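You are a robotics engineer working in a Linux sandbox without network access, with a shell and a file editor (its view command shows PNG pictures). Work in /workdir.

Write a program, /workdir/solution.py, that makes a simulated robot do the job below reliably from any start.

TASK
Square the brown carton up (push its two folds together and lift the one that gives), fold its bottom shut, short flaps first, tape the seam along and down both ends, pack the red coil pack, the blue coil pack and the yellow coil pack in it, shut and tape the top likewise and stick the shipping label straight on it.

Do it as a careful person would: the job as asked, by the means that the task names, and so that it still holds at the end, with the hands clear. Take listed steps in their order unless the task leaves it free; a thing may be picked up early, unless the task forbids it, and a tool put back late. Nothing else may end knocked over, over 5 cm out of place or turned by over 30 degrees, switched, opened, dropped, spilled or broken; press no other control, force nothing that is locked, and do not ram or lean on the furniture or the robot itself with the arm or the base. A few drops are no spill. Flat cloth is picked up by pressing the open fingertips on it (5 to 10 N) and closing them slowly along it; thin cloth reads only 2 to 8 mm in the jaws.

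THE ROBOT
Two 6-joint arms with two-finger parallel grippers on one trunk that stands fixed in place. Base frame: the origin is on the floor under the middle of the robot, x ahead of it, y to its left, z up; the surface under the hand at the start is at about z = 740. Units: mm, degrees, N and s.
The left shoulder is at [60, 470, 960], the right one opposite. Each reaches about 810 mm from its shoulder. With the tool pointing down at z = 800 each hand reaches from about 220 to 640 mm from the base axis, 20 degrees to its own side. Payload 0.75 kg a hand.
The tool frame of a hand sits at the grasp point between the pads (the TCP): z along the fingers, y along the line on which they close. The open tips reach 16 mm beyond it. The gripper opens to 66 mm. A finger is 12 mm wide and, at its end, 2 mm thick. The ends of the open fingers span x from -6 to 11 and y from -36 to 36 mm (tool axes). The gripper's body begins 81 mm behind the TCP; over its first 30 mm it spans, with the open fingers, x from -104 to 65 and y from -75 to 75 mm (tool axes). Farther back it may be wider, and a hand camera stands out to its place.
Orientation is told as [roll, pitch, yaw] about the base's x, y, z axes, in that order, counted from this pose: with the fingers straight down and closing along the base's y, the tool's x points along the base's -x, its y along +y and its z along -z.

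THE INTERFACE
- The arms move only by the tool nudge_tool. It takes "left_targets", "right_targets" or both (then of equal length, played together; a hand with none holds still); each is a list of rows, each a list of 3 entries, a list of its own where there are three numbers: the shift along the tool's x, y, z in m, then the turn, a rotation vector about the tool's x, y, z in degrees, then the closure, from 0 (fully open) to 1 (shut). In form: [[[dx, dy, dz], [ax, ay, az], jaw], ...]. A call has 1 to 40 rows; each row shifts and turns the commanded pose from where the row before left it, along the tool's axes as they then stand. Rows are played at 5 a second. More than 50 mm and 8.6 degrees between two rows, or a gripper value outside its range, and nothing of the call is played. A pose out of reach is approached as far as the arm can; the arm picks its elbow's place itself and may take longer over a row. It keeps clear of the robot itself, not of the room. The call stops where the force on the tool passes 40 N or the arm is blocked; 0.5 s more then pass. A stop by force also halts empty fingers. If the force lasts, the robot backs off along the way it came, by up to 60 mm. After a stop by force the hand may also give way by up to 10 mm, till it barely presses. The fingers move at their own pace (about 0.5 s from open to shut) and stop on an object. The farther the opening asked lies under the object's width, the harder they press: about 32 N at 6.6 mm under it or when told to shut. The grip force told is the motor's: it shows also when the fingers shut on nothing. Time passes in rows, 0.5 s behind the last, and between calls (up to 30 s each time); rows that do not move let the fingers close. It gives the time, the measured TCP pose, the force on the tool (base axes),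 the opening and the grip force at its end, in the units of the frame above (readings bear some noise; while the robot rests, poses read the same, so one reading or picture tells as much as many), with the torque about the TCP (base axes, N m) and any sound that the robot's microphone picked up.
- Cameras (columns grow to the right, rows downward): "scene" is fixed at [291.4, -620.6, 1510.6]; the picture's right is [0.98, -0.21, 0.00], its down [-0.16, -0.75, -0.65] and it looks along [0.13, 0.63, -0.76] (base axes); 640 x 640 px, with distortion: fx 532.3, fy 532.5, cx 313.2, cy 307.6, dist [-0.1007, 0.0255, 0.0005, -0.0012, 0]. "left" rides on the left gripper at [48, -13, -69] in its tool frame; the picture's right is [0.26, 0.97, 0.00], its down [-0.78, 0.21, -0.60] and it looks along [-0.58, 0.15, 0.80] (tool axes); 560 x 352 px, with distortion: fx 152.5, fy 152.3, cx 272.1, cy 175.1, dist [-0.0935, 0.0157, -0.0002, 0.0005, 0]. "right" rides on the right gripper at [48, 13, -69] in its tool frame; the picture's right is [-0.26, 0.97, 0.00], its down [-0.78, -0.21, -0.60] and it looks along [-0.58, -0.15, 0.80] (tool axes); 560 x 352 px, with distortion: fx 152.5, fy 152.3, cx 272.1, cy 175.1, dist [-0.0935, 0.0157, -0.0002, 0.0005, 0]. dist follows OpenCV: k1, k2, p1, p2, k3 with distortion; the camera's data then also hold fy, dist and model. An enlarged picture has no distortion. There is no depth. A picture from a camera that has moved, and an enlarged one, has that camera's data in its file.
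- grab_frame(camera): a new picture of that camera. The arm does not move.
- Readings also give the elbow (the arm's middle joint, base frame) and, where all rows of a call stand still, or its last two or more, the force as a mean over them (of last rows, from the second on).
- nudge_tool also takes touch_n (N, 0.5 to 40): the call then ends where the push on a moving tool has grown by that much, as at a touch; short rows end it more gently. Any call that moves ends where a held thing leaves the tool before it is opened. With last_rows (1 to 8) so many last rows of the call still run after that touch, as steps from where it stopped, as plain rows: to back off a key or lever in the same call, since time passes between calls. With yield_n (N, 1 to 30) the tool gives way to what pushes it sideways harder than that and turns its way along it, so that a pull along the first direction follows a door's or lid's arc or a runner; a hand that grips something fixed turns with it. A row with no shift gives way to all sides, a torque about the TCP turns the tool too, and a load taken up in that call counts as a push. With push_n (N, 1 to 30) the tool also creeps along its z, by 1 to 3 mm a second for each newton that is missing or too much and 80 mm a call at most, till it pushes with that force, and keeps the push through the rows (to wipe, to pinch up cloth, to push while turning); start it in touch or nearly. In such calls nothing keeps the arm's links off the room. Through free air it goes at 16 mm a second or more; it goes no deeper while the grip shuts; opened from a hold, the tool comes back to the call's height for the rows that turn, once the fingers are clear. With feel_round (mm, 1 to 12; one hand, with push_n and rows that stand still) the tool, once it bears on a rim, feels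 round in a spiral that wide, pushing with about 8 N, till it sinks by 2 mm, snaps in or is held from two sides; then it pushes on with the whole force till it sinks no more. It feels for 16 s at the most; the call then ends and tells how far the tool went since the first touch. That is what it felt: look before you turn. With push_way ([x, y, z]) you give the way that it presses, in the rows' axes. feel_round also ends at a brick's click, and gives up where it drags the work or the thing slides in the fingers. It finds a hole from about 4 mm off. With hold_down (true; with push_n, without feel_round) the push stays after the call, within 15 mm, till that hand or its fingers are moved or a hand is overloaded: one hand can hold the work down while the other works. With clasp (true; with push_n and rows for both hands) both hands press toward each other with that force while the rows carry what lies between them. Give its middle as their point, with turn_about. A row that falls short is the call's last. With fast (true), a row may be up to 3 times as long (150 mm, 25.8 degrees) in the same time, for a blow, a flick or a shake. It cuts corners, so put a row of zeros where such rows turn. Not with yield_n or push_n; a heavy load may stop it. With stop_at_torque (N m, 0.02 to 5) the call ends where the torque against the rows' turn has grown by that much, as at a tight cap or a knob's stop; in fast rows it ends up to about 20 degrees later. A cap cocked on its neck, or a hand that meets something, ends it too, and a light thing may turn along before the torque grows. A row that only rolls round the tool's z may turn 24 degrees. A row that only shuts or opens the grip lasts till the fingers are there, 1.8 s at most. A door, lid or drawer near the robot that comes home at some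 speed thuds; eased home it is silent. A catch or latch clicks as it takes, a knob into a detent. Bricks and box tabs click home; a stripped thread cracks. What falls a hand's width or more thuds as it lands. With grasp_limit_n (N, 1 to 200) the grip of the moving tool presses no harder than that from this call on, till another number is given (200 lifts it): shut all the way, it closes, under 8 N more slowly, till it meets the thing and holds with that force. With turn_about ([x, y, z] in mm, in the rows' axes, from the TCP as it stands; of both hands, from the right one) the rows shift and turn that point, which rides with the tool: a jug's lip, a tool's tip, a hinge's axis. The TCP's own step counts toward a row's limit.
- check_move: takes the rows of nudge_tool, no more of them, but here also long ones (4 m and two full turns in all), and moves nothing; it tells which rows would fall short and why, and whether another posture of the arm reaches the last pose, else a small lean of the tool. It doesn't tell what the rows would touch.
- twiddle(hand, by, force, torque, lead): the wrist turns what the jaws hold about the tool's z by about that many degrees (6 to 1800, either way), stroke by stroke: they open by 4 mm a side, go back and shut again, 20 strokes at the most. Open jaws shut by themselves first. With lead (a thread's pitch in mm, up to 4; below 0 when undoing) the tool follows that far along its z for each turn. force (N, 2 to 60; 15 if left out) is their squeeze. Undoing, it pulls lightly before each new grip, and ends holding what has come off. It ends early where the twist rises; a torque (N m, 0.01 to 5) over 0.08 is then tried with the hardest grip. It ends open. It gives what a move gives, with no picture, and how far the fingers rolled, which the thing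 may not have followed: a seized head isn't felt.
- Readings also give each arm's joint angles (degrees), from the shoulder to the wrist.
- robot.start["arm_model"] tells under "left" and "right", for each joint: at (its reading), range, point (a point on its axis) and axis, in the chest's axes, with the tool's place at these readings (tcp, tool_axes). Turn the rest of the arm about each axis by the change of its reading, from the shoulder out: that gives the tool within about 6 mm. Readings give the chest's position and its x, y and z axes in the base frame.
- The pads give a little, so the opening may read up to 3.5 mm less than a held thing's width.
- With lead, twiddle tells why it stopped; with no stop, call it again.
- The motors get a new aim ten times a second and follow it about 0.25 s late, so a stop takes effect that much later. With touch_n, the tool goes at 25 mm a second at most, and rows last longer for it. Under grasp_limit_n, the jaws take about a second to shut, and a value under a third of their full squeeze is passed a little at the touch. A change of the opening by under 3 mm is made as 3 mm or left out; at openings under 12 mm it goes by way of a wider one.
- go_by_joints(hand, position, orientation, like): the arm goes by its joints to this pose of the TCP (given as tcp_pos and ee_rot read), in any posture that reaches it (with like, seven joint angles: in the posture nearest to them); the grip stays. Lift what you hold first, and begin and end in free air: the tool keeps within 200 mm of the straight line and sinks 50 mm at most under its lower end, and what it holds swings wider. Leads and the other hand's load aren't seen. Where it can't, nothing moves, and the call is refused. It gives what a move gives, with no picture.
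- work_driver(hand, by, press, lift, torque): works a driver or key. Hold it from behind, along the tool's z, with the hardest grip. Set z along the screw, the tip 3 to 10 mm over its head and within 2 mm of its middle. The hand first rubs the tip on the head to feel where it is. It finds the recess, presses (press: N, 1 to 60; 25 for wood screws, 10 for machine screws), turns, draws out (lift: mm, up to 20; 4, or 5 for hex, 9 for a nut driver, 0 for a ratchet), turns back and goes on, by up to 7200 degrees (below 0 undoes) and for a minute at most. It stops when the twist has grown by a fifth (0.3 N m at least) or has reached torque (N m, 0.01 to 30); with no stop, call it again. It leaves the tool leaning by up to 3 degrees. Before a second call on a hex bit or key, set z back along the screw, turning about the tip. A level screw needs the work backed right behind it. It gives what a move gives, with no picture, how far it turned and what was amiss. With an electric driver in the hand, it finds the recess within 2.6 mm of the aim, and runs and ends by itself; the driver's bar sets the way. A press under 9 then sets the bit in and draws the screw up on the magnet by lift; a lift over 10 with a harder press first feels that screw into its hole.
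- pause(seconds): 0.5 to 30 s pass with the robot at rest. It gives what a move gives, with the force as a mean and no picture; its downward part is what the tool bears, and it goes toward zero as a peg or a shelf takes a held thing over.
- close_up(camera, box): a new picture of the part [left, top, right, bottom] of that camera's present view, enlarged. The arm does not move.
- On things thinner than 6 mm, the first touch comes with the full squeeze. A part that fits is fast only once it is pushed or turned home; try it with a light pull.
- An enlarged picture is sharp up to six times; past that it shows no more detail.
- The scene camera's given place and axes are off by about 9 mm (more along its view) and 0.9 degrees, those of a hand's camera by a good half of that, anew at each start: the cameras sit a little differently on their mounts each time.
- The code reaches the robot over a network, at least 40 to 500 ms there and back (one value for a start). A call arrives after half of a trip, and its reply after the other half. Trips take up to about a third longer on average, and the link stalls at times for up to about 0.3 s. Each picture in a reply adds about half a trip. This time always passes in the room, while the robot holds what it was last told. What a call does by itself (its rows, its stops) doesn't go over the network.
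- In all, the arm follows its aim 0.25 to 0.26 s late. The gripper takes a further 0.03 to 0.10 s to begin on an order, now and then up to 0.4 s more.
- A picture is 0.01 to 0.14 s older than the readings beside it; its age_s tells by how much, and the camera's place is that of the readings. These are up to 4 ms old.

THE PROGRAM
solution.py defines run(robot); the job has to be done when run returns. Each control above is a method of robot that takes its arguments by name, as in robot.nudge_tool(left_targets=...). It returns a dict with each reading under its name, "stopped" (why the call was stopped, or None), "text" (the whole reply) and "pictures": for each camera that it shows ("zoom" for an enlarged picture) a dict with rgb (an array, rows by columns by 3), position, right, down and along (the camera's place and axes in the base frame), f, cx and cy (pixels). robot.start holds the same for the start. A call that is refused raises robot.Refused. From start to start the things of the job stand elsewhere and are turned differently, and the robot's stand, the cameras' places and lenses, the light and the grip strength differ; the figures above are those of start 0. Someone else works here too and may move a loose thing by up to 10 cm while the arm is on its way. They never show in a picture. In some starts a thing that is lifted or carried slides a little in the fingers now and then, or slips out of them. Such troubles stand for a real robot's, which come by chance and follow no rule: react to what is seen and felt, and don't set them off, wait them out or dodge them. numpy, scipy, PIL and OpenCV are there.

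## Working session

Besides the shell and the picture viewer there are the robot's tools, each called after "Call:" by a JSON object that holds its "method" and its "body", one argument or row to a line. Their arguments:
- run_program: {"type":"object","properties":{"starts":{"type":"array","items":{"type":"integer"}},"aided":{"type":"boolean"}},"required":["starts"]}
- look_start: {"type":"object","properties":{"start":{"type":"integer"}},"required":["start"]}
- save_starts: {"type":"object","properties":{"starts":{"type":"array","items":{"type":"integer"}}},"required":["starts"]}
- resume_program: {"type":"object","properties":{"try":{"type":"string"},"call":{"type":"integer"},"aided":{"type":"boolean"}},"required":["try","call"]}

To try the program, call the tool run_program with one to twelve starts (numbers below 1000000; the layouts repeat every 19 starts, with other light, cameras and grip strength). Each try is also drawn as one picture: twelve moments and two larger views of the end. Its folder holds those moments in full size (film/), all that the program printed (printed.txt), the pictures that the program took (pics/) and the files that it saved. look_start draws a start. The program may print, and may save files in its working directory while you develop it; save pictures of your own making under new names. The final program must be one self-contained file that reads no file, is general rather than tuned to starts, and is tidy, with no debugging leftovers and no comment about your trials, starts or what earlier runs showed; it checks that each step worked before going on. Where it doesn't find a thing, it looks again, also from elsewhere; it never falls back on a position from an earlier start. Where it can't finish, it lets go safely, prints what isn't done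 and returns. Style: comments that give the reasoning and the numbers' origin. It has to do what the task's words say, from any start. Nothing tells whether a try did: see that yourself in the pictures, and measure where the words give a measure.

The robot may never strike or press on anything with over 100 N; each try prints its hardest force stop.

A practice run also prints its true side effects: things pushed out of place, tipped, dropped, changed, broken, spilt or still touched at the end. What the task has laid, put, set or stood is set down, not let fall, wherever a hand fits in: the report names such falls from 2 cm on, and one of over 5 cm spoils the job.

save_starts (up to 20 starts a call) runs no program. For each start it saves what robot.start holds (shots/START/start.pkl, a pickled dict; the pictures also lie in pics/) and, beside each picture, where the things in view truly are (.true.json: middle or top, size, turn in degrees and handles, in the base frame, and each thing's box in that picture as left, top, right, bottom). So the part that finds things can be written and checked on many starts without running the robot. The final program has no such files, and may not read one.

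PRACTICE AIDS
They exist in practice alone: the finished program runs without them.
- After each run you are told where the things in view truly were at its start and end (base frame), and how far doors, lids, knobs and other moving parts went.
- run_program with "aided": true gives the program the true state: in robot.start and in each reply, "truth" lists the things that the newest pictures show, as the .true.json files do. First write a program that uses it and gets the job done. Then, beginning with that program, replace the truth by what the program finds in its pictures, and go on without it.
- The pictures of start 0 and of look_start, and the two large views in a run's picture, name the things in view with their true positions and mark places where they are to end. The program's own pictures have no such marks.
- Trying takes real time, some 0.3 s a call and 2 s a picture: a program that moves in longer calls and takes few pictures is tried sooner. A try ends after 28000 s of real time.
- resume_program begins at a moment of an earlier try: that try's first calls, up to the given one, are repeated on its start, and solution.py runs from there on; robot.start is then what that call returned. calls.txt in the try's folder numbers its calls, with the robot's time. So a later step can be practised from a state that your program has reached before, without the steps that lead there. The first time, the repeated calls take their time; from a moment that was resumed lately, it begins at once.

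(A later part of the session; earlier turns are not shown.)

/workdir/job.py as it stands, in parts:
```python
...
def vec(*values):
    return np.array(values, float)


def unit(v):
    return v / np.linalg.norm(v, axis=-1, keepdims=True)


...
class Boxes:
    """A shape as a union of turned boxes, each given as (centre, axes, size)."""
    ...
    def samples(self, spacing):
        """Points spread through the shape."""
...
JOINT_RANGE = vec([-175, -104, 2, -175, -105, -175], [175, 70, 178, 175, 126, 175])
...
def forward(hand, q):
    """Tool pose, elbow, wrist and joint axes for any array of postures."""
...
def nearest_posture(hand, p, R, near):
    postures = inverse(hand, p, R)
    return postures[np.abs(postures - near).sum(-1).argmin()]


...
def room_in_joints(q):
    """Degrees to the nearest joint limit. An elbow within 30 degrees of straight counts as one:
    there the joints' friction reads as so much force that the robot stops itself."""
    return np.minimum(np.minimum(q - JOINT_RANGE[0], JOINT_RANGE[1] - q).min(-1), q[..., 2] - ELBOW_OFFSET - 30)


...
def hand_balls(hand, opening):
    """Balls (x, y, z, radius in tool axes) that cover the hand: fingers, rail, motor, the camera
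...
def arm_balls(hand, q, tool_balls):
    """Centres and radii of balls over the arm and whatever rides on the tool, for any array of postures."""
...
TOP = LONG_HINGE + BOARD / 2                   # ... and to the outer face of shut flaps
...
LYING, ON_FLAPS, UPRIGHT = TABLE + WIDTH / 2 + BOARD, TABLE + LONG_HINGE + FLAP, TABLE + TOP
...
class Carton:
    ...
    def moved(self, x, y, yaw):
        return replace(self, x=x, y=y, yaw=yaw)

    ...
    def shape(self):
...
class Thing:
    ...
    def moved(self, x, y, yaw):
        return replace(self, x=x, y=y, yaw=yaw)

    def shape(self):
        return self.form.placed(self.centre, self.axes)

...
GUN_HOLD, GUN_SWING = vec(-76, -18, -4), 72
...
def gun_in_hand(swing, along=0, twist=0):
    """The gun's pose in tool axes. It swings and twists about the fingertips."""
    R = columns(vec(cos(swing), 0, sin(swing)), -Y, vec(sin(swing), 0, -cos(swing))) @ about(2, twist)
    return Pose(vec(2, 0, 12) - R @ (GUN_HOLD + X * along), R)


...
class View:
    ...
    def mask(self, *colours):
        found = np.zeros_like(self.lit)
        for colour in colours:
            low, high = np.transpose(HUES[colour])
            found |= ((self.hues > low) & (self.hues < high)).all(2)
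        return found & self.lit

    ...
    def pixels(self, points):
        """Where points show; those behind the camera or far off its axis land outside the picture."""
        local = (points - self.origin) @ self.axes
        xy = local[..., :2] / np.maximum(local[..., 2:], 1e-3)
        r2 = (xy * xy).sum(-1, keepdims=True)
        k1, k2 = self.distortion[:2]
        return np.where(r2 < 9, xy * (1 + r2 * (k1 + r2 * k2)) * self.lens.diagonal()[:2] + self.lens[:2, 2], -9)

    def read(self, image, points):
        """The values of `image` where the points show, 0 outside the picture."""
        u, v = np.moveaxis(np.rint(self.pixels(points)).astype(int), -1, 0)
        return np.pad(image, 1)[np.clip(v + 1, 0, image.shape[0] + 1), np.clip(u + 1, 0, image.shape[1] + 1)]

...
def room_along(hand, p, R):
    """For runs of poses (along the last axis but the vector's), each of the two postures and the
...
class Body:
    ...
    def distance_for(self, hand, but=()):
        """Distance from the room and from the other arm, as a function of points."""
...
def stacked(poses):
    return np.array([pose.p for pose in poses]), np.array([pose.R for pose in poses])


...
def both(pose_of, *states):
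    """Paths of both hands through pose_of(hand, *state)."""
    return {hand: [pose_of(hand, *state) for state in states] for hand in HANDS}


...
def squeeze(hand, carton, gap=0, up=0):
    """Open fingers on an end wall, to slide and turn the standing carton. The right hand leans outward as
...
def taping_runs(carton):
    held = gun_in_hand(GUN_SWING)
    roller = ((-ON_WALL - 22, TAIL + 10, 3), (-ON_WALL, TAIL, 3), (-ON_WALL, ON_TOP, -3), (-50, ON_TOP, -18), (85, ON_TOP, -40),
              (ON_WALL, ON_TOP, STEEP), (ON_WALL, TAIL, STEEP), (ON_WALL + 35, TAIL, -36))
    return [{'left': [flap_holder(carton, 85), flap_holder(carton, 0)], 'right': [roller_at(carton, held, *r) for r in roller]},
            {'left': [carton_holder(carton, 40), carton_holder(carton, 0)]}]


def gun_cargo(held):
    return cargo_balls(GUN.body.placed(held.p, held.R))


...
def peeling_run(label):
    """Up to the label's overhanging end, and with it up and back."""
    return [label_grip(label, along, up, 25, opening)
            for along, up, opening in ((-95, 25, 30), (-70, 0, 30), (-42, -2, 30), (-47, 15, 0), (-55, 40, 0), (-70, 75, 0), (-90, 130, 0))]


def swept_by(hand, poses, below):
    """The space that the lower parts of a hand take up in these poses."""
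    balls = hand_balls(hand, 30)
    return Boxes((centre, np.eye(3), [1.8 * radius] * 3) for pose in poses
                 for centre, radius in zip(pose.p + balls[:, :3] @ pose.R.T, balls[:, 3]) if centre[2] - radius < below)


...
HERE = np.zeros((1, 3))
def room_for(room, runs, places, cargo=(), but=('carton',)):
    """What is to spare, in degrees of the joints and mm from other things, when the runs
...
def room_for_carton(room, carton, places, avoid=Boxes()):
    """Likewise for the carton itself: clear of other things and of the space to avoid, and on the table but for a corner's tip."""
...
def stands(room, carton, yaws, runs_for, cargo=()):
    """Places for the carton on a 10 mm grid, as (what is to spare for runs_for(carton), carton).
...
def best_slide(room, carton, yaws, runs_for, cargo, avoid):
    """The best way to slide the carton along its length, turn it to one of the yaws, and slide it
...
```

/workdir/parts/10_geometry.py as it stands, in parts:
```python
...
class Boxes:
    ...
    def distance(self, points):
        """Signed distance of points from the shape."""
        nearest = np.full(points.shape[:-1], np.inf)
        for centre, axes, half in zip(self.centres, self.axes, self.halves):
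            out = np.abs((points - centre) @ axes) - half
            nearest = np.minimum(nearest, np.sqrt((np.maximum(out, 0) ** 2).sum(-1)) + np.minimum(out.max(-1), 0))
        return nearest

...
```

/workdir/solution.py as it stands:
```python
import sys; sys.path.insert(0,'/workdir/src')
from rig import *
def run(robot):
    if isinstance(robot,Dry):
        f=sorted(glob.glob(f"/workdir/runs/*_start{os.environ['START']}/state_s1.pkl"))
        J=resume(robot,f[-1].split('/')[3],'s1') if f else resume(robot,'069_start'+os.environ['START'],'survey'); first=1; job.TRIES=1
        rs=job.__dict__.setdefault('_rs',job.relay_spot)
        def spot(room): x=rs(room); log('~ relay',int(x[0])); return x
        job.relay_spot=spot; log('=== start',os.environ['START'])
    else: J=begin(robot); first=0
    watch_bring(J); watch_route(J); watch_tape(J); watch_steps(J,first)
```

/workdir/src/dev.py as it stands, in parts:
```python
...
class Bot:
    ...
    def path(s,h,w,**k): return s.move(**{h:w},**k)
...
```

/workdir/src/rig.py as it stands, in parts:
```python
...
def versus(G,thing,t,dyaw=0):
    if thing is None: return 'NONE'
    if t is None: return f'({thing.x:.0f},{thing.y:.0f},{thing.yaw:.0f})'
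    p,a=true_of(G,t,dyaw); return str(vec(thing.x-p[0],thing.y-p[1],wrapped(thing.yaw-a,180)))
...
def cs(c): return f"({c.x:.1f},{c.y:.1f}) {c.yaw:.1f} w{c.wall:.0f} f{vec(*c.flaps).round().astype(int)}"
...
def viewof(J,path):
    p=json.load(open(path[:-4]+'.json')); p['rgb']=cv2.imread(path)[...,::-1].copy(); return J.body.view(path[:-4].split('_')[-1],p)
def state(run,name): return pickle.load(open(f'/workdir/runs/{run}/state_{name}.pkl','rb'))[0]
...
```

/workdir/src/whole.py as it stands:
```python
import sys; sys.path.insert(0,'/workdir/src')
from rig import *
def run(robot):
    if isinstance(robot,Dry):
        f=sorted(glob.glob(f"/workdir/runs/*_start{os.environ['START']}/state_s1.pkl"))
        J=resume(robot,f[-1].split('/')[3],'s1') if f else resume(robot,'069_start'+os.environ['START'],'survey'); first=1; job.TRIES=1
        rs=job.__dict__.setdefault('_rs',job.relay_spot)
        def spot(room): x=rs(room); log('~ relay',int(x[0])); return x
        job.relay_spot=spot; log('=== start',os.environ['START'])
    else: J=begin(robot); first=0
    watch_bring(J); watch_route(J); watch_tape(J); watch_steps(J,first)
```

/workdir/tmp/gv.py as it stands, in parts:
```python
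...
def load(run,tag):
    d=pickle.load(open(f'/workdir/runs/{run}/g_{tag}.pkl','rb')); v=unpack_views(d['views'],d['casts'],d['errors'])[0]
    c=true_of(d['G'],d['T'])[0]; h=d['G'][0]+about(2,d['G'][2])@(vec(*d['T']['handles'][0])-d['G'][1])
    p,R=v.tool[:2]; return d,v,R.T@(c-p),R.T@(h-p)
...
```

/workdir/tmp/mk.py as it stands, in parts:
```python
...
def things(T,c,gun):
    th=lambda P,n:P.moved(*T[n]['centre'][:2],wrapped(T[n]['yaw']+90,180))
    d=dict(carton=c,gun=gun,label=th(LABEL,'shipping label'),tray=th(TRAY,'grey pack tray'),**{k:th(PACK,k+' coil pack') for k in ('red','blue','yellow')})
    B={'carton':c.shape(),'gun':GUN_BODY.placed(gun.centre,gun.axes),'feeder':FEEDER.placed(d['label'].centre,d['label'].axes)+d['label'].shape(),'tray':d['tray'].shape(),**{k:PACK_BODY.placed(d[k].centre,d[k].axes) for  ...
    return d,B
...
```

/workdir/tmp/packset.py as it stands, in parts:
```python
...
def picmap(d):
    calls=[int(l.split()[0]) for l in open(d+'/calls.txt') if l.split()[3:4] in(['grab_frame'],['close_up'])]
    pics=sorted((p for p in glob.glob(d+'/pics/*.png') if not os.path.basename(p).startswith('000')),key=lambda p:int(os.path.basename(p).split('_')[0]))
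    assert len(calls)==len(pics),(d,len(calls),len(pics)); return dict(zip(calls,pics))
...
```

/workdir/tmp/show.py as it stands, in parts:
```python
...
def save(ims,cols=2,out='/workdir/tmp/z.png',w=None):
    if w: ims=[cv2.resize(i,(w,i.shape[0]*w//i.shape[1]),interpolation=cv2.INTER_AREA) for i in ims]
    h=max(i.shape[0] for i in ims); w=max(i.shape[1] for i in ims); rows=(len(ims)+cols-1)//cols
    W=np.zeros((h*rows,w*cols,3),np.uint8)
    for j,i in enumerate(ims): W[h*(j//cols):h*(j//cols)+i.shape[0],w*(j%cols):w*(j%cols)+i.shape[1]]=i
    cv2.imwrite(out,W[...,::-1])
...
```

View /workdir/tmp/z.png

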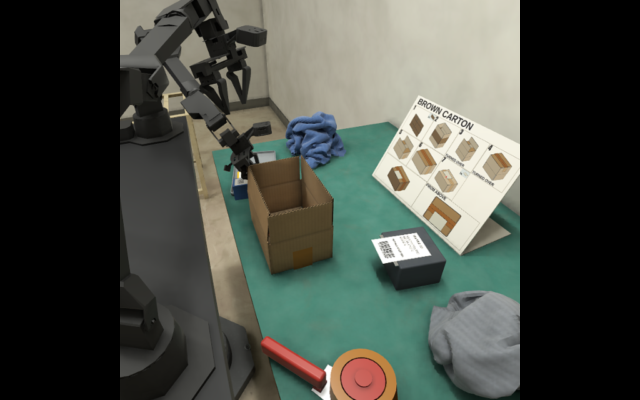

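```bash
cd /workdir && sed -n '/^class Boxes/,$p' parts/10_geometry.py; cat > tmp/q2.py <<'E'
import sys; sys.path.insert(0,'/workdir/src')
from rig import *
J=state('110_start2014','s16'); L=J.things['label']; c=J.carton; print(cs(c),L.x,L.y,L.yaw)
poses=peeling_run(L); q,room=room_along('right',*stacked(poses)); b=room.argmax(); print(room)
for b in (0,1):
    pts,rad=arm_balls('right',q[b],hand_balls('right',30)); d=c.shape().distance(pts)-rad; print(d.min(1).round(),d.argmin(1),q[b].round()[:3])
av=swept_by('right', poses[:3:2], UPRIGHT + TOP + 15); print(av.centres.round())
print(room_for_carton(J.room,c,HERE,av))
E
python tmp/q2.py
```

```text
class Boxes:
    """A shape as a union of turned boxes, each given as (centre, axes, size)."""

    def __init__(self, boxes=()):
        self.boxes = list(boxes)
        self.centres = np.array([b[0] for b in self.boxes], float).reshape(-1, 3)
        self.axes = np.array([b[1] for b in self.boxes], float).reshape(-1, 3, 3)
        self.halves = np.array([b[2] for b in self.boxes], float).reshape(-1, 3) / 2

    def __add__(self, other):
        return Boxes(self.boxes + other.boxes)

    def placed(self, p, R):
        return Boxes((p + R @ c, R @ A, size) for c, A, size in self.boxes)

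    def distance(self, points):
        """Signed distance of points from the shape."""
        nearest = np.full(points.shape[:-1], np.inf)
        for centre, axes, half in zip(self.centres, self.axes, self.halves):
            out = np.abs((points - centre) @ axes) - half
            nearest = np.minimum(nearest, np.sqrt((np.maximum(out, 0) ** 2).sum(-1)) + np.minimum(out.max(-1), 0))
        return nearest

    def miss(self, origins, directions):
        """By how much each line misses the shape: 0 on its outline, below 0 within it.

        A line and a box can be parted only along the line's cross product with an edge of the box.
        """
        d = directions @ self.axes
        moment = np.abs(np.cross((origins - self.centres[:, None]) @ self.axes, d))
        d, half = np.abs(d), self.halves[:, None]
        j, k = [1, 2, 0], [2, 0, 1]
        gaps = (moment - half[..., j] * d[..., k] - half[..., k] * d[..., j]) / (np.hypot(d[..., j], d[..., k]) + 1e-9)
        return gaps.max(2).min(0, initial=np.inf)

    def samples(self, spacing):
        """Points spread through the shape."""
        points = []
        for centre, axes, half in zip(self.centres, self.axes, self.halves):
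            ticks = [np.linspace(-h, h, 2 * n + 1)[1::2] for h in half for n in [math.ceil(2 * h / spacing)]]
            points.append(centre + np.array(list(itertools.product(*ticks))) @ axes.T)
        return np.concatenate(points)


(366.8,-72.1) -51.1 w91 f[90 90 91 85] 572.7762378608929 -228.22983940577865 11.902220685773303
[24.6 24.6]
[ 29.  17.  26.  35.  43.  56. 100.] [ 3  3  3  3 12 12 12] [[  38.   24.  134. -146.   46. -103.]
 [  36.   31.  128. -149.   46. -102.]
 [  34.   33.  122. -150.   43. -103.]]
[ 29.  17.  26.  35.  43.  56. 100.] [ 3  3  3  3 12 12 12] [[ 38.  24. 134.  34. -46.  77.]
 [ 36.  31. 128.  31. -46.  78.]
 [ 34.  33. 122.  30. -43.  77.]]
[[ 466. -251.  829.]
 [ 447. -255.  835.]
 [ 423. -262.  842.]
 [ 396. -268.  850.]
 [ 356. -277.  834.]
 [ 360. -276.  862.]
 [ 479. -248.  858.]
 [ 463. -251.  869.]
 [ 427. -262.  863.]
 [ 394. -268.  879.]
 [ 350. -278.  900.]
 [ 447. -206.  863.]
 [ 419. -233.  864.]
 [ 436. -352.  868.]
 [ 421. -375.  877.]
 [ 518. -240.  802.]
 [ 499. -244.  808.]
 [ 475. -251.  815.]
 [ 448. -257.  823.]
 [ 408. -266.  807.]
 [ 412. -265.  835.]
 [ 531. -237.  831.]
 [ 515. -240.  842.]
 [ 494. -247.  857.]
 [ 471. -252.  872.]]
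[11.7]
```

```bash
cd /workdir && python - <<'E'
import sys; sys.path.insert(0,'/workdir/src')
from rig import *
for i in range(1,17):
    J,n,T=pickle.load(open(f'runs/110_start2014/state_s{i}.pkl','rb')); L=J.things['label']
    print(i,n,[ (k,np.round(t['centre']).tolist(),t.get('yaw')) for k,t in T.items() if 'label' in k],round(L.x),round(L.y),round(L.yaw))
print('other starts')
for d in sorted(glob.glob('runs/110_*')+glob.glob('runs/105_*')):
    try: J,n,T=pickle.load(open(f'{d}/state_s1.pkl','rb'))
    except: continue
    L=J.things['label']; t=T['shipping label']; G=J.G; print(d[5:],round(L.x),round(L.y),round(L.yaw),versus(G,L,t,90),end=' | ')
E
```

```text
1 39 [('shipping label', [567.0, -227.0, 815.0], -78.0), ('label feeder', [592.0, -222.0, 777.0], -78.0)] 573 -228 12
2 54 [('shipping label', [567.0, -227.0, 815.0], -78.0), ('label feeder', [592.0, -222.0, 777.0], -78.0)] 573 -228 12
3 101 [('shipping label', [567.0, -227.0, 815.0], -78.0), ('label feeder', [592.0, -222.0, 777.0], -78.0)] 573 -228 12
4 119 [('shipping label', [567.0, -227.0, 815.0], -78.0), ('label feeder', [592.0, -222.0, 777.0], -78.0)] 573 -228 12
5 153 [('shipping label', [567.0, -227.0, 815.0], -78.0), ('label feeder', [592.0, -222.0, 777.0], -78.0)] 573 -228 12
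6 187 [('shipping label', [567.0, -227.0, 815.0], -78.0), ('label feeder', [592.0, -222.0, 777.0], -78.0)] 573 -228 12
7 317 [('shipping label', [567.0, -226.0, 816.0], -78.0), ('label feeder', [592.0, -222.0, 777.0], -78.0)] 573 -228 12
8 355 [('shipping label', [567.0, -226.0, 816.0], -78.0), ('label feeder', [592.0, -222.0, 777.0], -78.0)] 573 -228 12
9 373 [('shipping label', [567.0, -226.0, 816.0], -78.0), ('label feeder', [592.0, -222.0, 777.0], -78.0)] 573 -228 12
10 424 [('shipping label', [567.0, -226.0, 816.0], -78.0), ('label feeder', [592.0, -222.0, 777.0], -78.0)] 573 -228 12
11 471 [('shipping label', [567.0, -226.0, 816.0], -78.0), ('label feeder', [592.0, -222.0, 777.0], -78.0)] 573 -228 12
12 560 [('shipping label', [567.0, -226.0, 816.0], -78.0), ('label feeder', [592.0, -222.0, 777.0], -78.0)] 573 -228 12
13 595 [('shipping label', [567.0, -226.0, 816.0], -78.0), ('label feeder', [592.0, -222.0, 777.0], -78.0)] 573 -228 12
14 644 [('shipping label', [567.0, -226.0, 816.0], -78.0), ('label feeder', [592.0, -222.0, 777.0], -78.0)] 573 -228 12
15 789 [('shipping label', [590.0, -253.0, 815.0], -122.0), ('label feeder', [595.0, -219.0, 777.0], -80.0)] 573 -228 12
16 822 [('shipping label', [590.0, -253.0, 815.0], -122.0), ('label feeder', [595.0, -219.0, 777.0], -80.0)] 573 -228 12
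other starts
105_start1009 619 -280 28 [ 0.1  0.4 -0.3] | 105_start1012 620 -305 6 [-0.  -1.8 -0.4] | 105_start1015 621 -237 29 [ 0.4 -0.8 -0.2] | 105_start1017 553 -260 -20 [-0.4 -0.2  0.1] | 105_start1018 562 -296 7 [-1.1 -2.8 -0. ] | 105_start1019 612 -368 3 [-2.4 -5.4 -0.8] | 105_start1020 574 -321 -4 [2.7 1.  0.2] | 105_start1021 678 -335 14 [-0.6 -0.1 -0.6] | 105_start1022 586 -287 0 [ 0.7 -0.   0.2] | 105_start1023 584 -236 -1 [ 1.  -0.6 -0.5] | 105_start1024 583 -292 0 [ 0.9 -3.7  0.2] | 105_start1025 582 -229 1 [ 1.1 -0.   0.1] | 110_start2014 573 -228 12 [ 0.4 -0.9 -0.1] | 110_start2015 644 -219 5 [2.1 0.3 0.2] | 110_start2016 620 -279 28 [0.3 0.8 0. ] | 110_start2017 591 -367 -10 [-0.9 -0.4  0.2] | 110_start2018 535 -287 0 [1.1 0.2 0.2] | 110_start2019 621 -303 6 [-0.7 -2.4 -0.6] | 110_start2020 675 -364 18 [-1.8 -2.4 -0.5] | 110_start2021 633 -328 1 [ 1.5 -0.7  0.3] | 110_start2023 557 -336 -26 [-1.9 -1.6 -0.6] | 110_start2028 675 -336 14 [-0.1 -1.5 -0.4] | 110_start2029 584 -287 0 [ 0.3 -0.3  0.4] | 110_start2030 584 -237 0 [ 0.4 -0.5  0.2] | 
```

```bash
cd /workdir && sed -n '/checkpoint s14/,/checkpoint s15/p' runs/110_start2014/log.txt | cut -c1-250; cat > tmp/q3.py <<'E'
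import sys; sys.path.insert(0,'/workdir/src')
from rig import *
J=state('110_start2014','s14'); c=J.carton; print(cs(c))
cargo=[('right', gun_cargo(gun_in_hand(GUN_SWING)))]
sp,stops=best_slide(J.room,c,range(-55,-14,5),taping_runs,cargo,Boxes()); print(sp,[cs(s) for s in stops])
way=[c]
for stop in stops:
    begin, end = ((k.x, k.y, k.yaw) for k in (way[-1], stop))
    way += [stop.moved(*place) for place in np.linspace(begin, end, int(abs(end[2] - begin[2])) // 15 + 2)[1:]]
for w in way:
    p=squeeze('right',w); b=hand_balls('right',66); pts=p.p+b[:,:3]@p.R.T; d=J.room.things['label'].distance(pts)-b[:,3]; print(cs(w),d.min().round(),d.argmin(),pts[d.argmin()].round(), room_for(J.room,[both(squeeze,(w,))],HERE), J.room.things['label'].distance(w.shape().samples(10)).min().round())
E
python tmp/q3.py; python - <<'E'
import sys; sys.path.insert(0,'/workdir/tmp')
from packset import picmap
M=picmap('/workdir/runs/110_start2014'); print({k:v.split('/')[-1] for k,v in M.items() if 644<k<700})
E
```

```text
## checkpoint s14 call 644 t None
[657] force [ 9. 31.] ['attempt2309', 'seal2116']
[658] !! ['stopped in row 3 (right hand): the force on the tool passed its limit at 40 N (the readings are from after the stop); the commanded pose is now the measured one']
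[658] TROUBLE tape the top: stopped in row 3 (right hand): the force on the tool passed its limit at 40 N (the readings are from after the stop); the commanded pose is now the measured one ['seal2116', 'bring2033', 'slide2021', 'move1052', 'play1034'
[658] recover
[674] seen (429.2,-82.7) -99.3 w54 f[71 65 18 48] 0.15 d [-5.  7.] true [ 396.9 -149.3  792. ] -50.3 bt44 rt86 Ft45 lt87 lw90
[680] seen (425.1,-98.3) -91.2 w91 f[84 32  5  5] 0.18 d [-10.  -9.] true [ 396.9 -149.3  792. ] -50.3 rt86 bt44 Ft45 lt87 lw90
[680] seen (396.7,-149.3) -50.3 w91 f[85 86 42 43] 0.97 d [-38. -60.] true [ 396.9 -149.3  792. ] -50.3 rt86 bt44 Ft45 lt87 lw90
[698] seen (366.9,-99.8) -24.7 w90 f[85 86 42 44] 0.96 d [-3.  4.] true [ 367.9 -100.8  792. ] -25.1 lt87 bt44 rt86 Ft45 lw90
~ tapi 367,-100,-25 -9
[701] find red tape gun 130 (345,-545,-53) [ 0.5 -1.2  1.3]
[709] find red tape gun 60 (343,-548,-53) [-0.4 -3.9  0.1]
[768] heard [' snap']
[769] tape [71. -3.] [-0. -2. -6.] -146,-43:![  3  -5 -18] -128,-43F5:r -128,-29F6:r -128,-10F6:r -96,16:r![-11   2   2] -50,16:rrr![-13  -1   3] 25,16:rrr 70,16:rr 82,16:r 88,16:r 108,16:![-36   8  33] 112,16:![-36   5  37] 115,16:![-36   1  35] 100
[779] find red tape gun 130 (342,-546,-53) [ 0.8 -2.8  0.2]
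[787] seen (367.7,-100.7) -25.2 w91 f[90 90 77 91] 0.95 d [ 1. -1.] true [ 368.9 -101.3  792. ] -24.9 bb90 lt90 rt90 bt90 Ft90 lw90
## checkpoint s15 call 789 t None
(434.6,-89.2) -94.4 w90 f[87 86 42 44]
-8.292024403212494 ['(432.4,-119.1) -94.4 w90 f[87 86 42 44]', '(432.4,-119.1) -30.0 w90 f[87 86 42 44]', '(380.4,-89.1) -30.0 w90 f[87 86 42 44]']
(434.6,-89.2) -94.4 w90 f[87 86 42 44] 42.0 9 [ 462. -223.  831.] [22.] 7.0
(432.4,-119.1) -94.4 w90 f[87 86 42 44] 50.0 9 [ 459. -252.  831.] [22.] 7.0
(432.4,-119.1) -81.5 w90 f[87 86 42 44] 22.0 9 [ 488. -243.  831.] [22.] 0.0
(432.4,-119.1) -68.6 w90 f[87 86 42 44] -5.0 8 [ 509. -223.  812.] [0.5] -8.0
(432.4,-119.1) -55.7 w90 f[87 86 42 44] -7.0 8 [ 531. -203.  812.] [-1.7] -6.0
(432.4,-119.1) -42.9 w90 f[87 86 42 44] -11.0 8 [ 547. -179.  812.] [-5.6] 2.0
(432.4,-119.1) -30.0 w90 f[87 86 42 44] -7.0 14 [ 523. -211.  812.] [-8.9] 0.0
(380.4,-89.1) -30.0 w90 f[87 86 42 44] 30.0 15 [ 475. -187.  831.] [-4.3] 57.0
{649: '695_left.png', 650: '696_right.png', 651: '697_scene.png', 670: '716_right.png', 672: '718_right.png', 674: '720_left.png', 676: '722_right.png', 678: '724_right.png', 680: '726_left.png', 683: '729_left.png', 684: '730_right.png', 685: '731_scene.png', 694: '740_right.png', 696: '742_right.png', 698: '744_left.png'}
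```

```bash
cd /workdir && cat dryall.sh dry.py; nproc; for d in runs/110_* runs/105_*; do n=${d#*start}; echo "$((n%19)) $n: $(grep '^~' $d/log.txt | sed 's/^~ //; s/  / /' | paste -sd'|')"; done | sort -n | cut -c1-260
```

```text
#!/bin/bash
cd /workdir; ./build.sh; cp solution.py tmp/keep.py; cp src/whole.py solution.py; timeout 570 python3 dry.py ${@:-0 1 3 7 8 13 14 15} | grep -v "dry ok" | uniq | cut -c1-300; cp tmp/keep.py solution.py
grep -v "^## check\|tape \[\|relay\|pack \|recover\|GAVE" tmp/log.txt | uniq | cut -c1-200 | tr '\n' ' ' | sed 's/===/\n/g' | cut -c1-500
import sys,os,pickle,runpy,time; sys.path.insert(0,'/workdir/src'); os.chdir('/workdir/tmp')
if os.path.exists('log.txt'): os.remove('log.txt')
import rig
import job,re
# in a dry run the checks on what was felt are switched off
src=open('/workdir/job.py').read(); i=src.index('class Job:')
exec(compile(src[:i].count('\n')*'\n'+re.sub(r"raise Trouble\(f?['\"][^\n]*(fingers|tape|hand|label|not s|does not l|moved)[^\n]*\)\n",'pass\n',src[i:]),'/workdir/job.py','exec'),job.__dict__); rig.Job=job.Job
for s in sys.argv[1:] or ['5']:
    os.environ['START']=s
    R=rig.Dry(pickle.load(open(f'/workdir/shots/{int(s)%19}/start.pkl','rb'))); t=time.time()
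    try: runpy.run_path('/workdir/solution.py')['run'](R); print(s,'dry ok, rows',R.rows,'cpu',round(time.time()-t,1))
    except Exception as e:
        import traceback; print(s,[l.strip()[15:] for l in traceback.format_exc().split('\n') if 'workdir' in l][1:],repr(e))
2
0 2014: tapi 341,-193,-35 10|<lam 351,-160,-85 21|pack 13|pack 13|pack 13|pack 433,-137,-100 1|fold 436,-90,-95 5|fold 436,-85,-95 8|tapi 367,-100,-25 -9|labe 367,-72,-51 11
1 2015: tapi 374,-191,-35 7|tapi 7|<lam 381,-169,-80 19|pack 14|pack 13|pack 13|fold 14|fold 14|tapi 408,-194,-42 13|labe 385,-61,-81 21
2 1009: tapi 390,-200,-39 7|<lam 376,-194,-80 18|pack 12|pack 13|pack 13|pack 13|fold 417,-117,-95 10|fold 419,-117,-91 17|tapi 392,-207,-40 14|labe 385,-139,-81 22
2 2016: tapi 364,-178,-36 8|<lam 376,-193,-80 18|pack 12|pack 12|pack 12|fold 442,-117,-91 10|fold 10|tapi 391,-149,-34 5|labe 18
3 2017: tapi 366,-186,-35 8|<lam 376,-194,-79 18|pack 10|pack 10
4 2018: tapi 345,-170,-30 10|<lam 344,-121,-85 16|pack 12|pack 11|pack 11|fold 11|fold 11|tapi 380,-108,-31 0|labe 369,-78,-51 14
5 1012: tapi 371,-183,-35 7|<lam 378,-175,-81 20|pack 19|pack 500,-140,-95 5|pack 501,-126,-96 10
5 2019: tapi 368,-176,-34 7|<lam 385,-165,-80 20|pack 15|pack 15|pack 15|fold 457,-122,-85 11|fold 11|tapi 418,-141,-35 2|tapi 2|tapi 4|labe 400,-131,-39 18|labe 19
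6 2020: tapi 397,-193,-39 3|<lam 416,-171,-80 16|pack 15|pack 15|pack 15|pack 444,-193,-80 13|pack 3|pack 4|pack 4
7 2021: tapi 369,-185,-35 8|<lam 377,-182,-80 20|pack 14|pack 14|pack 14|fold 451,-111,-86 12|fold 12|tapi 380,-204,-36 12|labe 389,-147,-81 22
8 1015: tapi 368,-194,-35 8|<lam 374,-128,-80 21|pack 14|pack 14|pack 14|fold 426,-91,-89 16|fold 16|tapi 393,-184,-40 10|labe 390,-104,-81 22
9 2023: tapi 361,-191,-35 11|<lam 350,-160,-85 21|pack 13|pack 13
10 1017: tapi 363,-184,-35 10|<lam 351,-155,-85 22|pack 19|pack 19|pack 19|fold 17|fold 17|tapi 379,-108,-25 -5|labe 430,-12,-100 16
11 1018: tapi 360,-188,-35 11|<lam 350,-151,-80 21|pack 15|pack 16|pack 16|fold 14|fold 14|tapi 384,-116,-31 3|labe 415,-101,-91 22
12 1019: tapi 373,-205,-40 7|<lam 383,-168,-80 21|pack 19|pack 19|pack 19|pack 19|fold 444,-101,-90 13|fold 13|tapi 405,-179,-35 16|labe 12
13 1020: tapi 357,-184,-35 11|<lam 349,-159,-85 21|pack 15|pack 15|pack 15|fold 14|fold 14|tapi 404,-137,-32 1|labe 430,-102,-91 22
14 1021: tapi 377,-227,-44 -1|<lam 395,-216,-79 15|pack 10|pack 11|pack 11|fold 408,-160,-91 11|fold 11|tapi 428,-181,-40 12|labe 17
14 2028: tapi 393,-200,-39 4|<lam 406,-190,-80 16|pack 8|pack 8|pack 8|fold 416,-166,-91 4|fold 416,-158,-91 7|tapi 428,-188,-40 14|labe 17
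15 1022: tapi 356,-190,-35 11|<lam 349,-166,-84 21|pack 15|pack 15|pack 15|pack 15|pack 15|pack 15
15 2029: tapi 361,-183,-35 11|<lam 349,-162,-85 21|pack 13|pack 13|pack 13|fold 13|fold 13|tapi 386,-120,-32 5|labe 426,-82,-91 18
16 1023: tapi 361,-183,-36 11|<lam 358,-102,-85 22|pack 20|pack 20|pack 20|fold 18|fold 18|tapi 381,-98,-26 -5|labe 365,-58,-51 13
16 2030: tapi 359,-191,-35 11|<lam 354,-110,-85 22|pack 19|pack 19|pack 19|fold 18|fold 18|tapi 392,-87,-31 -15|labe 372,-54,-51 15
17 1024: tapi 358,-185,-35 11|<lam 349,-158,-85 21|pack 14|pack 14|pack 15|fold 13|fold 14|tapi 382,-131,-32 2|labe 410,-76,-91 22
18 1025: tapi 362,-187,-35 11|tapi 11|<lam 352,-99,-85 22|pack 20|pack 20|pack 20|fold 18|fold 18|tapi 378,-101,-25 -11|labe 386,-45,-72 13
```

```bash
cd /workdir && cat > tmp/q4.py <<'E'
import sys; sys.path.insert(0,'/workdir/src')
from rig import *
cargo=[('right', gun_cargo(gun_in_hand(GUN_SWING)))]
def why(room,runs,cargo=(),but=('carton',)):
    out=[]
    for run in runs:
        for hand,poses in run.items():
            q,r=room_along(hand,*stacked(poses)); b=r.argmax(); m=np.minimum(q[b]-JOINT_RANGE[0],JOINT_RANGE[1]-q[b]); out.append((r[b],f'{hand[0]}joint p{room_in_joints(q[b]).argmin()} q{np.unravel_index(m.argmin(),m.shape)[1]} w{np.abs(q[b][:,4]).min():.0f}'))
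            balls=np.vstack([hand_balls(hand,poses[-1].opening or 20),*(b for h,b in cargo if h==hand)]); pts=np.array([p.p+balls[:,:3]@p.R.T for p in poses])
            for n,s in {**room.things,'fixed':room.fixed}.items():
                if n not in but: d=s.distance(pts)-balls[:,3]+5; i,j=np.unravel_index(d.argmin(),d.shape); out.append((d.min(),f'{hand[0]} {n} p{i} b{j}'))
    return [f'{v:.0f} {t}' for v,t in sorted(out)[:3]]
if __name__=='__main__':
  for r in sys.argv[1:]:
    J=state(r,'s14'); c=J.carton; c2=state(r,'s15').carton; c2=c.moved(c2.x,c2.y,c2.yaw); L=J.things['label']
    S=stands(J.room,c,range(-70,-9,5),taping_runs,cargo); s,b=max(S,key=lambda e:e[0])
    print(r[9:],f'label {L.x:.0f},{L.y:.0f},{L.yaw:.0f} from {c.x:.0f},{c.y:.0f} to {c2.x:.0f},{c2.y:.0f},{c2.yaw:.0f}',why(J.room,taping_runs(c2),cargo),f'| best {s:.0f} {b.x},{b.y},{b.yaw}',why(J.room,taping_runs(b),cargo))
E
python tmp/q4.py 110_start2014 110_start2030 105_start1025 105_start1017 110_start2018 110_start2019 105_start1020 105_start1024 110_start2016
```

```text
2014 label 573,-228,12 from 435,-89 to 368,-101,-25 ['-9 r fixed p7 b73', '-5 r label p0 b79', '3 rjoint p0 q4 w73'] | best 13 370.0,-220.0,-45 ['13 rjoint p5 q4 w71', '14 ljoint p1 q1 w40', '16 ljoint p0 q1 w24']
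2030 label 584,-237,0 from 415,-102 to 392,-87,-31 ['-13 rjoint p5 q1 w77', '-7 r label p0 b79', '20 ljoint p1 q1 w25'] | best 15 370.0,-210.0,-40 ['15 r fixed p7 b73', '17 ljoint p0 q1 w28', '17 rjoint p5 q4 w71']
1025 label 582,-229,1 from 405,-100 to 378,-101,-25 ['-12 r label p0 b79', '-3 rjoint p0 q4 w73', '1 r fixed p7 b73'] | best 15 370.0,-200.0,-40 ['15 r fixed p7 b73', '16 rjoint p5 q4 w72', '20 ljoint p1 q1 w34']
1017 label 553,-260,-20 from 403,-107 to 381,-108,-25 ['-7 r label p0 b79', '-3 rjoint p0 q4 w73', '3 r fixed p7 b73'] | best 6 340.0,-240.0,-50 ['6 r fixed p7 b73', '7 rjoint p5 q4 w68', '9 ljoint p0 q1 w44']
2018 label 535,-287,0 from 385,-143 to 381,-108,-31 ['0 r label p0 b79', '2 rjoint p5 q1 w75', '10 r fixed p7 b73'] | best 6 340.0,-240.0,-50 ['6 r fixed p7 b73', '7 rjoint p5 q4 w68', '9 ljoint p0 q1 w44']
2019 label 621,-303,6 from 459,-123 to 410,-135,-35 ['6 rjoint p5 q4 w74', '11 r label p0 b79', '18 ljoint p1 q1 w23'] | best 13 390.0,-210.0,-40 ['13 r label p0 b78', '14 ljoint p0 q1 w27', '16 ljoint p1 q1 w36']
1020 label 574,-321,-4 from 401,-140 to 404,-137,-32 ['2 r label p0 b79', '5 rjoint p0 q4 w73', '21 ljoint p1 q1 w26'] | best 8 380.0,-140.0,-30 ['8 r fixed p7 b73', '12 r label p0 b79', '13 rjoint p0 q4 w72']
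1024 label 583,-292,-0 from 395,-141 to 383,-132,-31 ['3 r label p0 b79', '13 rjoint p0 q4 w73', '13 r fixed p7 b73'] | best 13 360.0,-230.0,-45 ['13 ljoint p0 q1 w26', '13 rjoint p5 q4 w70', '13 ljoint p1 q1 w39']
2016 label 620,-279,28 from 440,-119 to 392,-149,-35 ['6 r label p0 b78', '10 rjoint p5 q4 w73', '19 ljoint p1 q1 w24'] | best 15 390.0,-200.0,-40 ['15 r label p0 b78', '18 ljoint p1 q1 w36', '18 ljoint p0 q1 w26']
```

```bash
cd /workdir && cat > tmp/q5.py <<'E'
import sys; sys.path.insert(0,'/workdir/src'); sys.path.insert(0,'/workdir/tmp')
from rig import *
from packset import picmap
from PIL import Image,ImageDraw
ims=[]
for r in ('110_start2014','110_start2017','110_start2021','110_start2028'):
    d='/workdir/runs/'+r; M=picmap(d); J=state(r,'s9'); C=[]
    for n,p in M.items():
        if p.endswith('scene.png') and M.get(n-1,'').endswith('right.png') and n>60:
            s=viewof(J,p); h=viewof(J,M[n-1]); T=h.tool; o=T.R.T@(s.origin-T.p-T.R@vec(0,0,-97)); C.append((abs(unit(o)[1]),abs(unit(o)[2]),np.linalg.norm(o),n,s,T))
    for key in (lambda c:-c[0]+c[2]/3000,lambda c:-c[1]+c[2]/3000):
        c=min(C,key=key); s,T=c[4:]; b=hand_balls('right',66); P=T.p+b[:,:3]@T.R.T; px=s.pixels(P); rr=b[:,3]*s.lens[0,0]/np.linalg.norm(P-s.origin,axis=1)
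        cx,cy=s.pixels(T.p+T.R@vec(0,0,-90)); x0,y0=int(cx-90),int(cy-90); im=Image.fromarray(np.uint8(255*(s.rgb/255)**.55)).crop((x0,y0,x0+180,y0+180)).resize((360,360),Image.LANCZOS); D=ImageDraw.Draw(im)
        for (x,y),q in zip((px-[x0,y0]+.5)*2,rr*2): D.ellipse([x-q,y-q,x+q,y+q],outline='magenta')
        D.text((2,2),f'{r} {c[3]} {c[0]:.2f} {c[1]:.2f}',fill='red'); ims.append(im)
o=Image.new('RGB',(1440,720))
for i,im in enumerate(ims): o.paste(im,(i//2*360,i%2*360))
o.save('/workdir/tmp/z.png')
E
python tmp/q5.py
```

```text
(no output)
```

View /workdir/tmp/z.png

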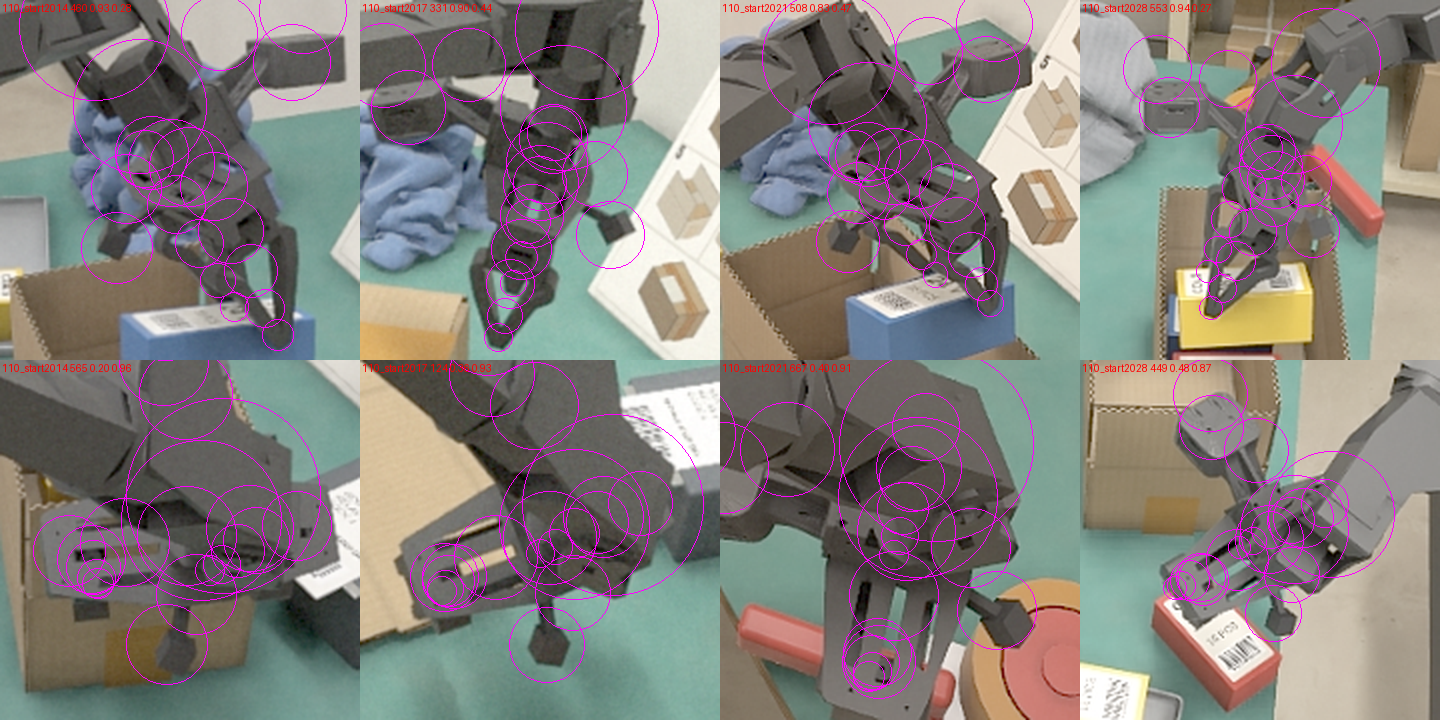

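```bash
cd /workdir && cat > tmp/q6.py <<'E'
import sys; sys.path.insert(0,'/workdir/src'); sys.path.insert(0,'/workdir/tmp')
from rig import *
from packset import picmap
ax=np.arange(-130,81,3),np.arange(-90,91,3),np.arange(-200,25,3)
V=np.stack(np.meshgrid(*ax,indexing='ij'),-1).astype(np.float32); out=np.zeros(V.shape[:3]); tot=np.zeros(V.shape[:3]); k=0
for d in sorted(glob.glob('/workdir/runs/110_*')+glob.glob('/workdir/runs/105_*')):
    M=picmap(d); J=state(d[14:],'s9')
    for n,p in M.items():
        if p.endswith('scene.png') and M.get(n-1,'').endswith('right.png') and n>60 and (n+k)%2:
            s=viewof(J,p); h=viewof(J,M[n-1]); T=h.tool; P=T.p+V@T.R.T
            free=s.mask('table','card','red','blue','yellow','orange')&(s.light>.55)|(s.light>1.3)
            out+=s.read(free,P); tot+=s.read(np.ones_like(free),P); k+=1
np.savez('tmp/hull.npz',share=out/np.maximum(tot,1)); print(k)
E
timeout 550 python tmp/q6.py; cat > tmp/q7.py <<'E'
import sys; sys.path.insert(0,'/workdir/src')
from rig import *
from PIL import Image,ImageDraw
S=np.load('tmp/hull.npz')['share']; lo=vec(-130,-90,-200); b=hand_balls('right',66); o=Image.new('RGB',(1330,480),'white'); x0=0
for a,(i,j),sl in ((1,(0,2),slice(None)),(0,(1,2),slice(None)),(2,(0,1),slice(30,46))):
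    m=(S[:,:,sl]).min(a); im=Image.fromarray(np.uint8(np.clip(m/.35,0,1)*255).T).convert('RGB').resize((m.shape[0]*6,m.shape[1]*6),Image.BILINEAR); D=ImageDraw.Draw(im)
    for t in range(-200,100,20): D.line([(t-lo[i]+1.5)*2,0,(t-lo[i]+1.5)*2,6],fill='red'); D.text(((t-lo[i])*2,6),str(t),fill='red'); D.text((0,(t-lo[j]+1.5)*2-5),str(t),fill='red')
    for c in b:
        if a==2 and not -120<c[2]<-55: continue
        x,y,r=(c[i]-lo[i]+1.5)*2,(c[j]-lo[j]+1.5)*2,c[3]*2; D.ellipse([x-r,y-r,x+r,y+r],outline='magenta')
    o.paste(im,(x0,0)); x0+=im.width+20
o.save('tmp/z.png')
E
python tmp/q7.py
```

```text
262
```

View /workdir/tmp/z.png

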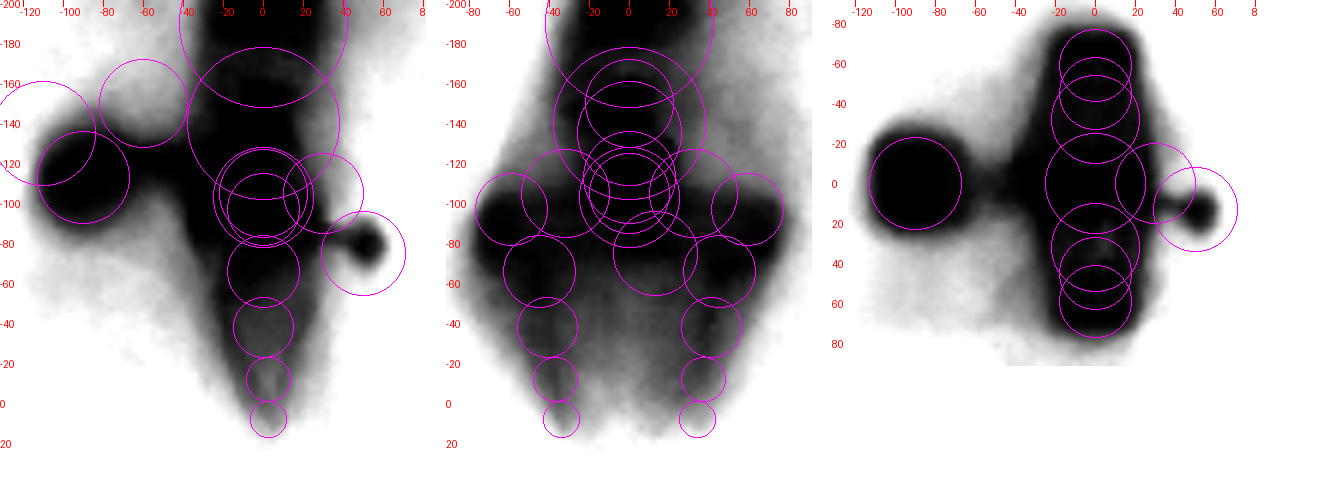

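```bash
cd /workdir && ls runs/110_start2023/route*; cat > tmp/q8.py <<'E'
import sys; sys.path.insert(0,'/workdir/src')
from rig import *
J,hand,start,goal,balls,sway=pickle.load(open(glob.glob('runs/110_start2023/route*')[0],'rb')); dist=J.body.distance_for(hand); print(cs(J.carton),forward(hand,goal).p,J.body.left.aim.round())
pts,r=arm_balls(hand,goal,balls); e=dist(pts)-r; print(e.round())
p,R=forward(hand,goal)[:2]
for up,back in((0,0),(25,0),(50,0),(80,0),(110,0),(180,0),(20,50),(80,60)):
    q=nearest_posture(hand,p+Z*up-R[:,2]*back,R,goal); pt,_=arm_balls(hand,q,balls); d=dist(pt)-r; print(up,back,q.round(),room_in_joints(q).round(),d.min().round(),d.argmin())
pts,r=arm_balls(hand,start,balls); print((dist(pts)-r).min())
E
python tmp/q8.py
```

```text
runs/110_start2023/route_.pkl
(403.8,-141.1) -90.0 w89 f[ 2  2 -3  3] [333.4  51.6 853. ] [53. 25. 54. 13. 78. 80.]
[ 58.  64.  52.  70.  69.  29.  46.  24.  43.  36.  26.  20.  12.  33.  64.  76.  92.  97. 118.  92.  61.  61.  61.  62.  50.  50.  65.  76.  48.  49.  59.  71.  55.  55.  55.  68. 139. 173. 138.
 103.  78.]
0 0 [ 70.  44.  67. -27.  56.  67.] 25.0 12.0 12
25 0 [ 70.  42.  65. -26.  59.  65.] 24.0 11.0 5
50 0 [ 70.  40.  63. -25.  62.  63.] 22.0 -3.0 5
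80 0 [ 70.  39.  60. -24.  67.  61.] 18.0 -14.0 5
110 0 [ 70.  38.  55. -23.  71.  59.] 14.0 -16.0 6
180 0 [ 70.  40.  39. -22.  85.  53.] -2.0 -48.0 7
20 50 [ 72.  37.  67. -25.  63.  65.] 26.0 -27.0 7
80 60 [ 72.  34.  59. -23.  74.  61.] 17.0 -27.0 7
116.98081975888826
```

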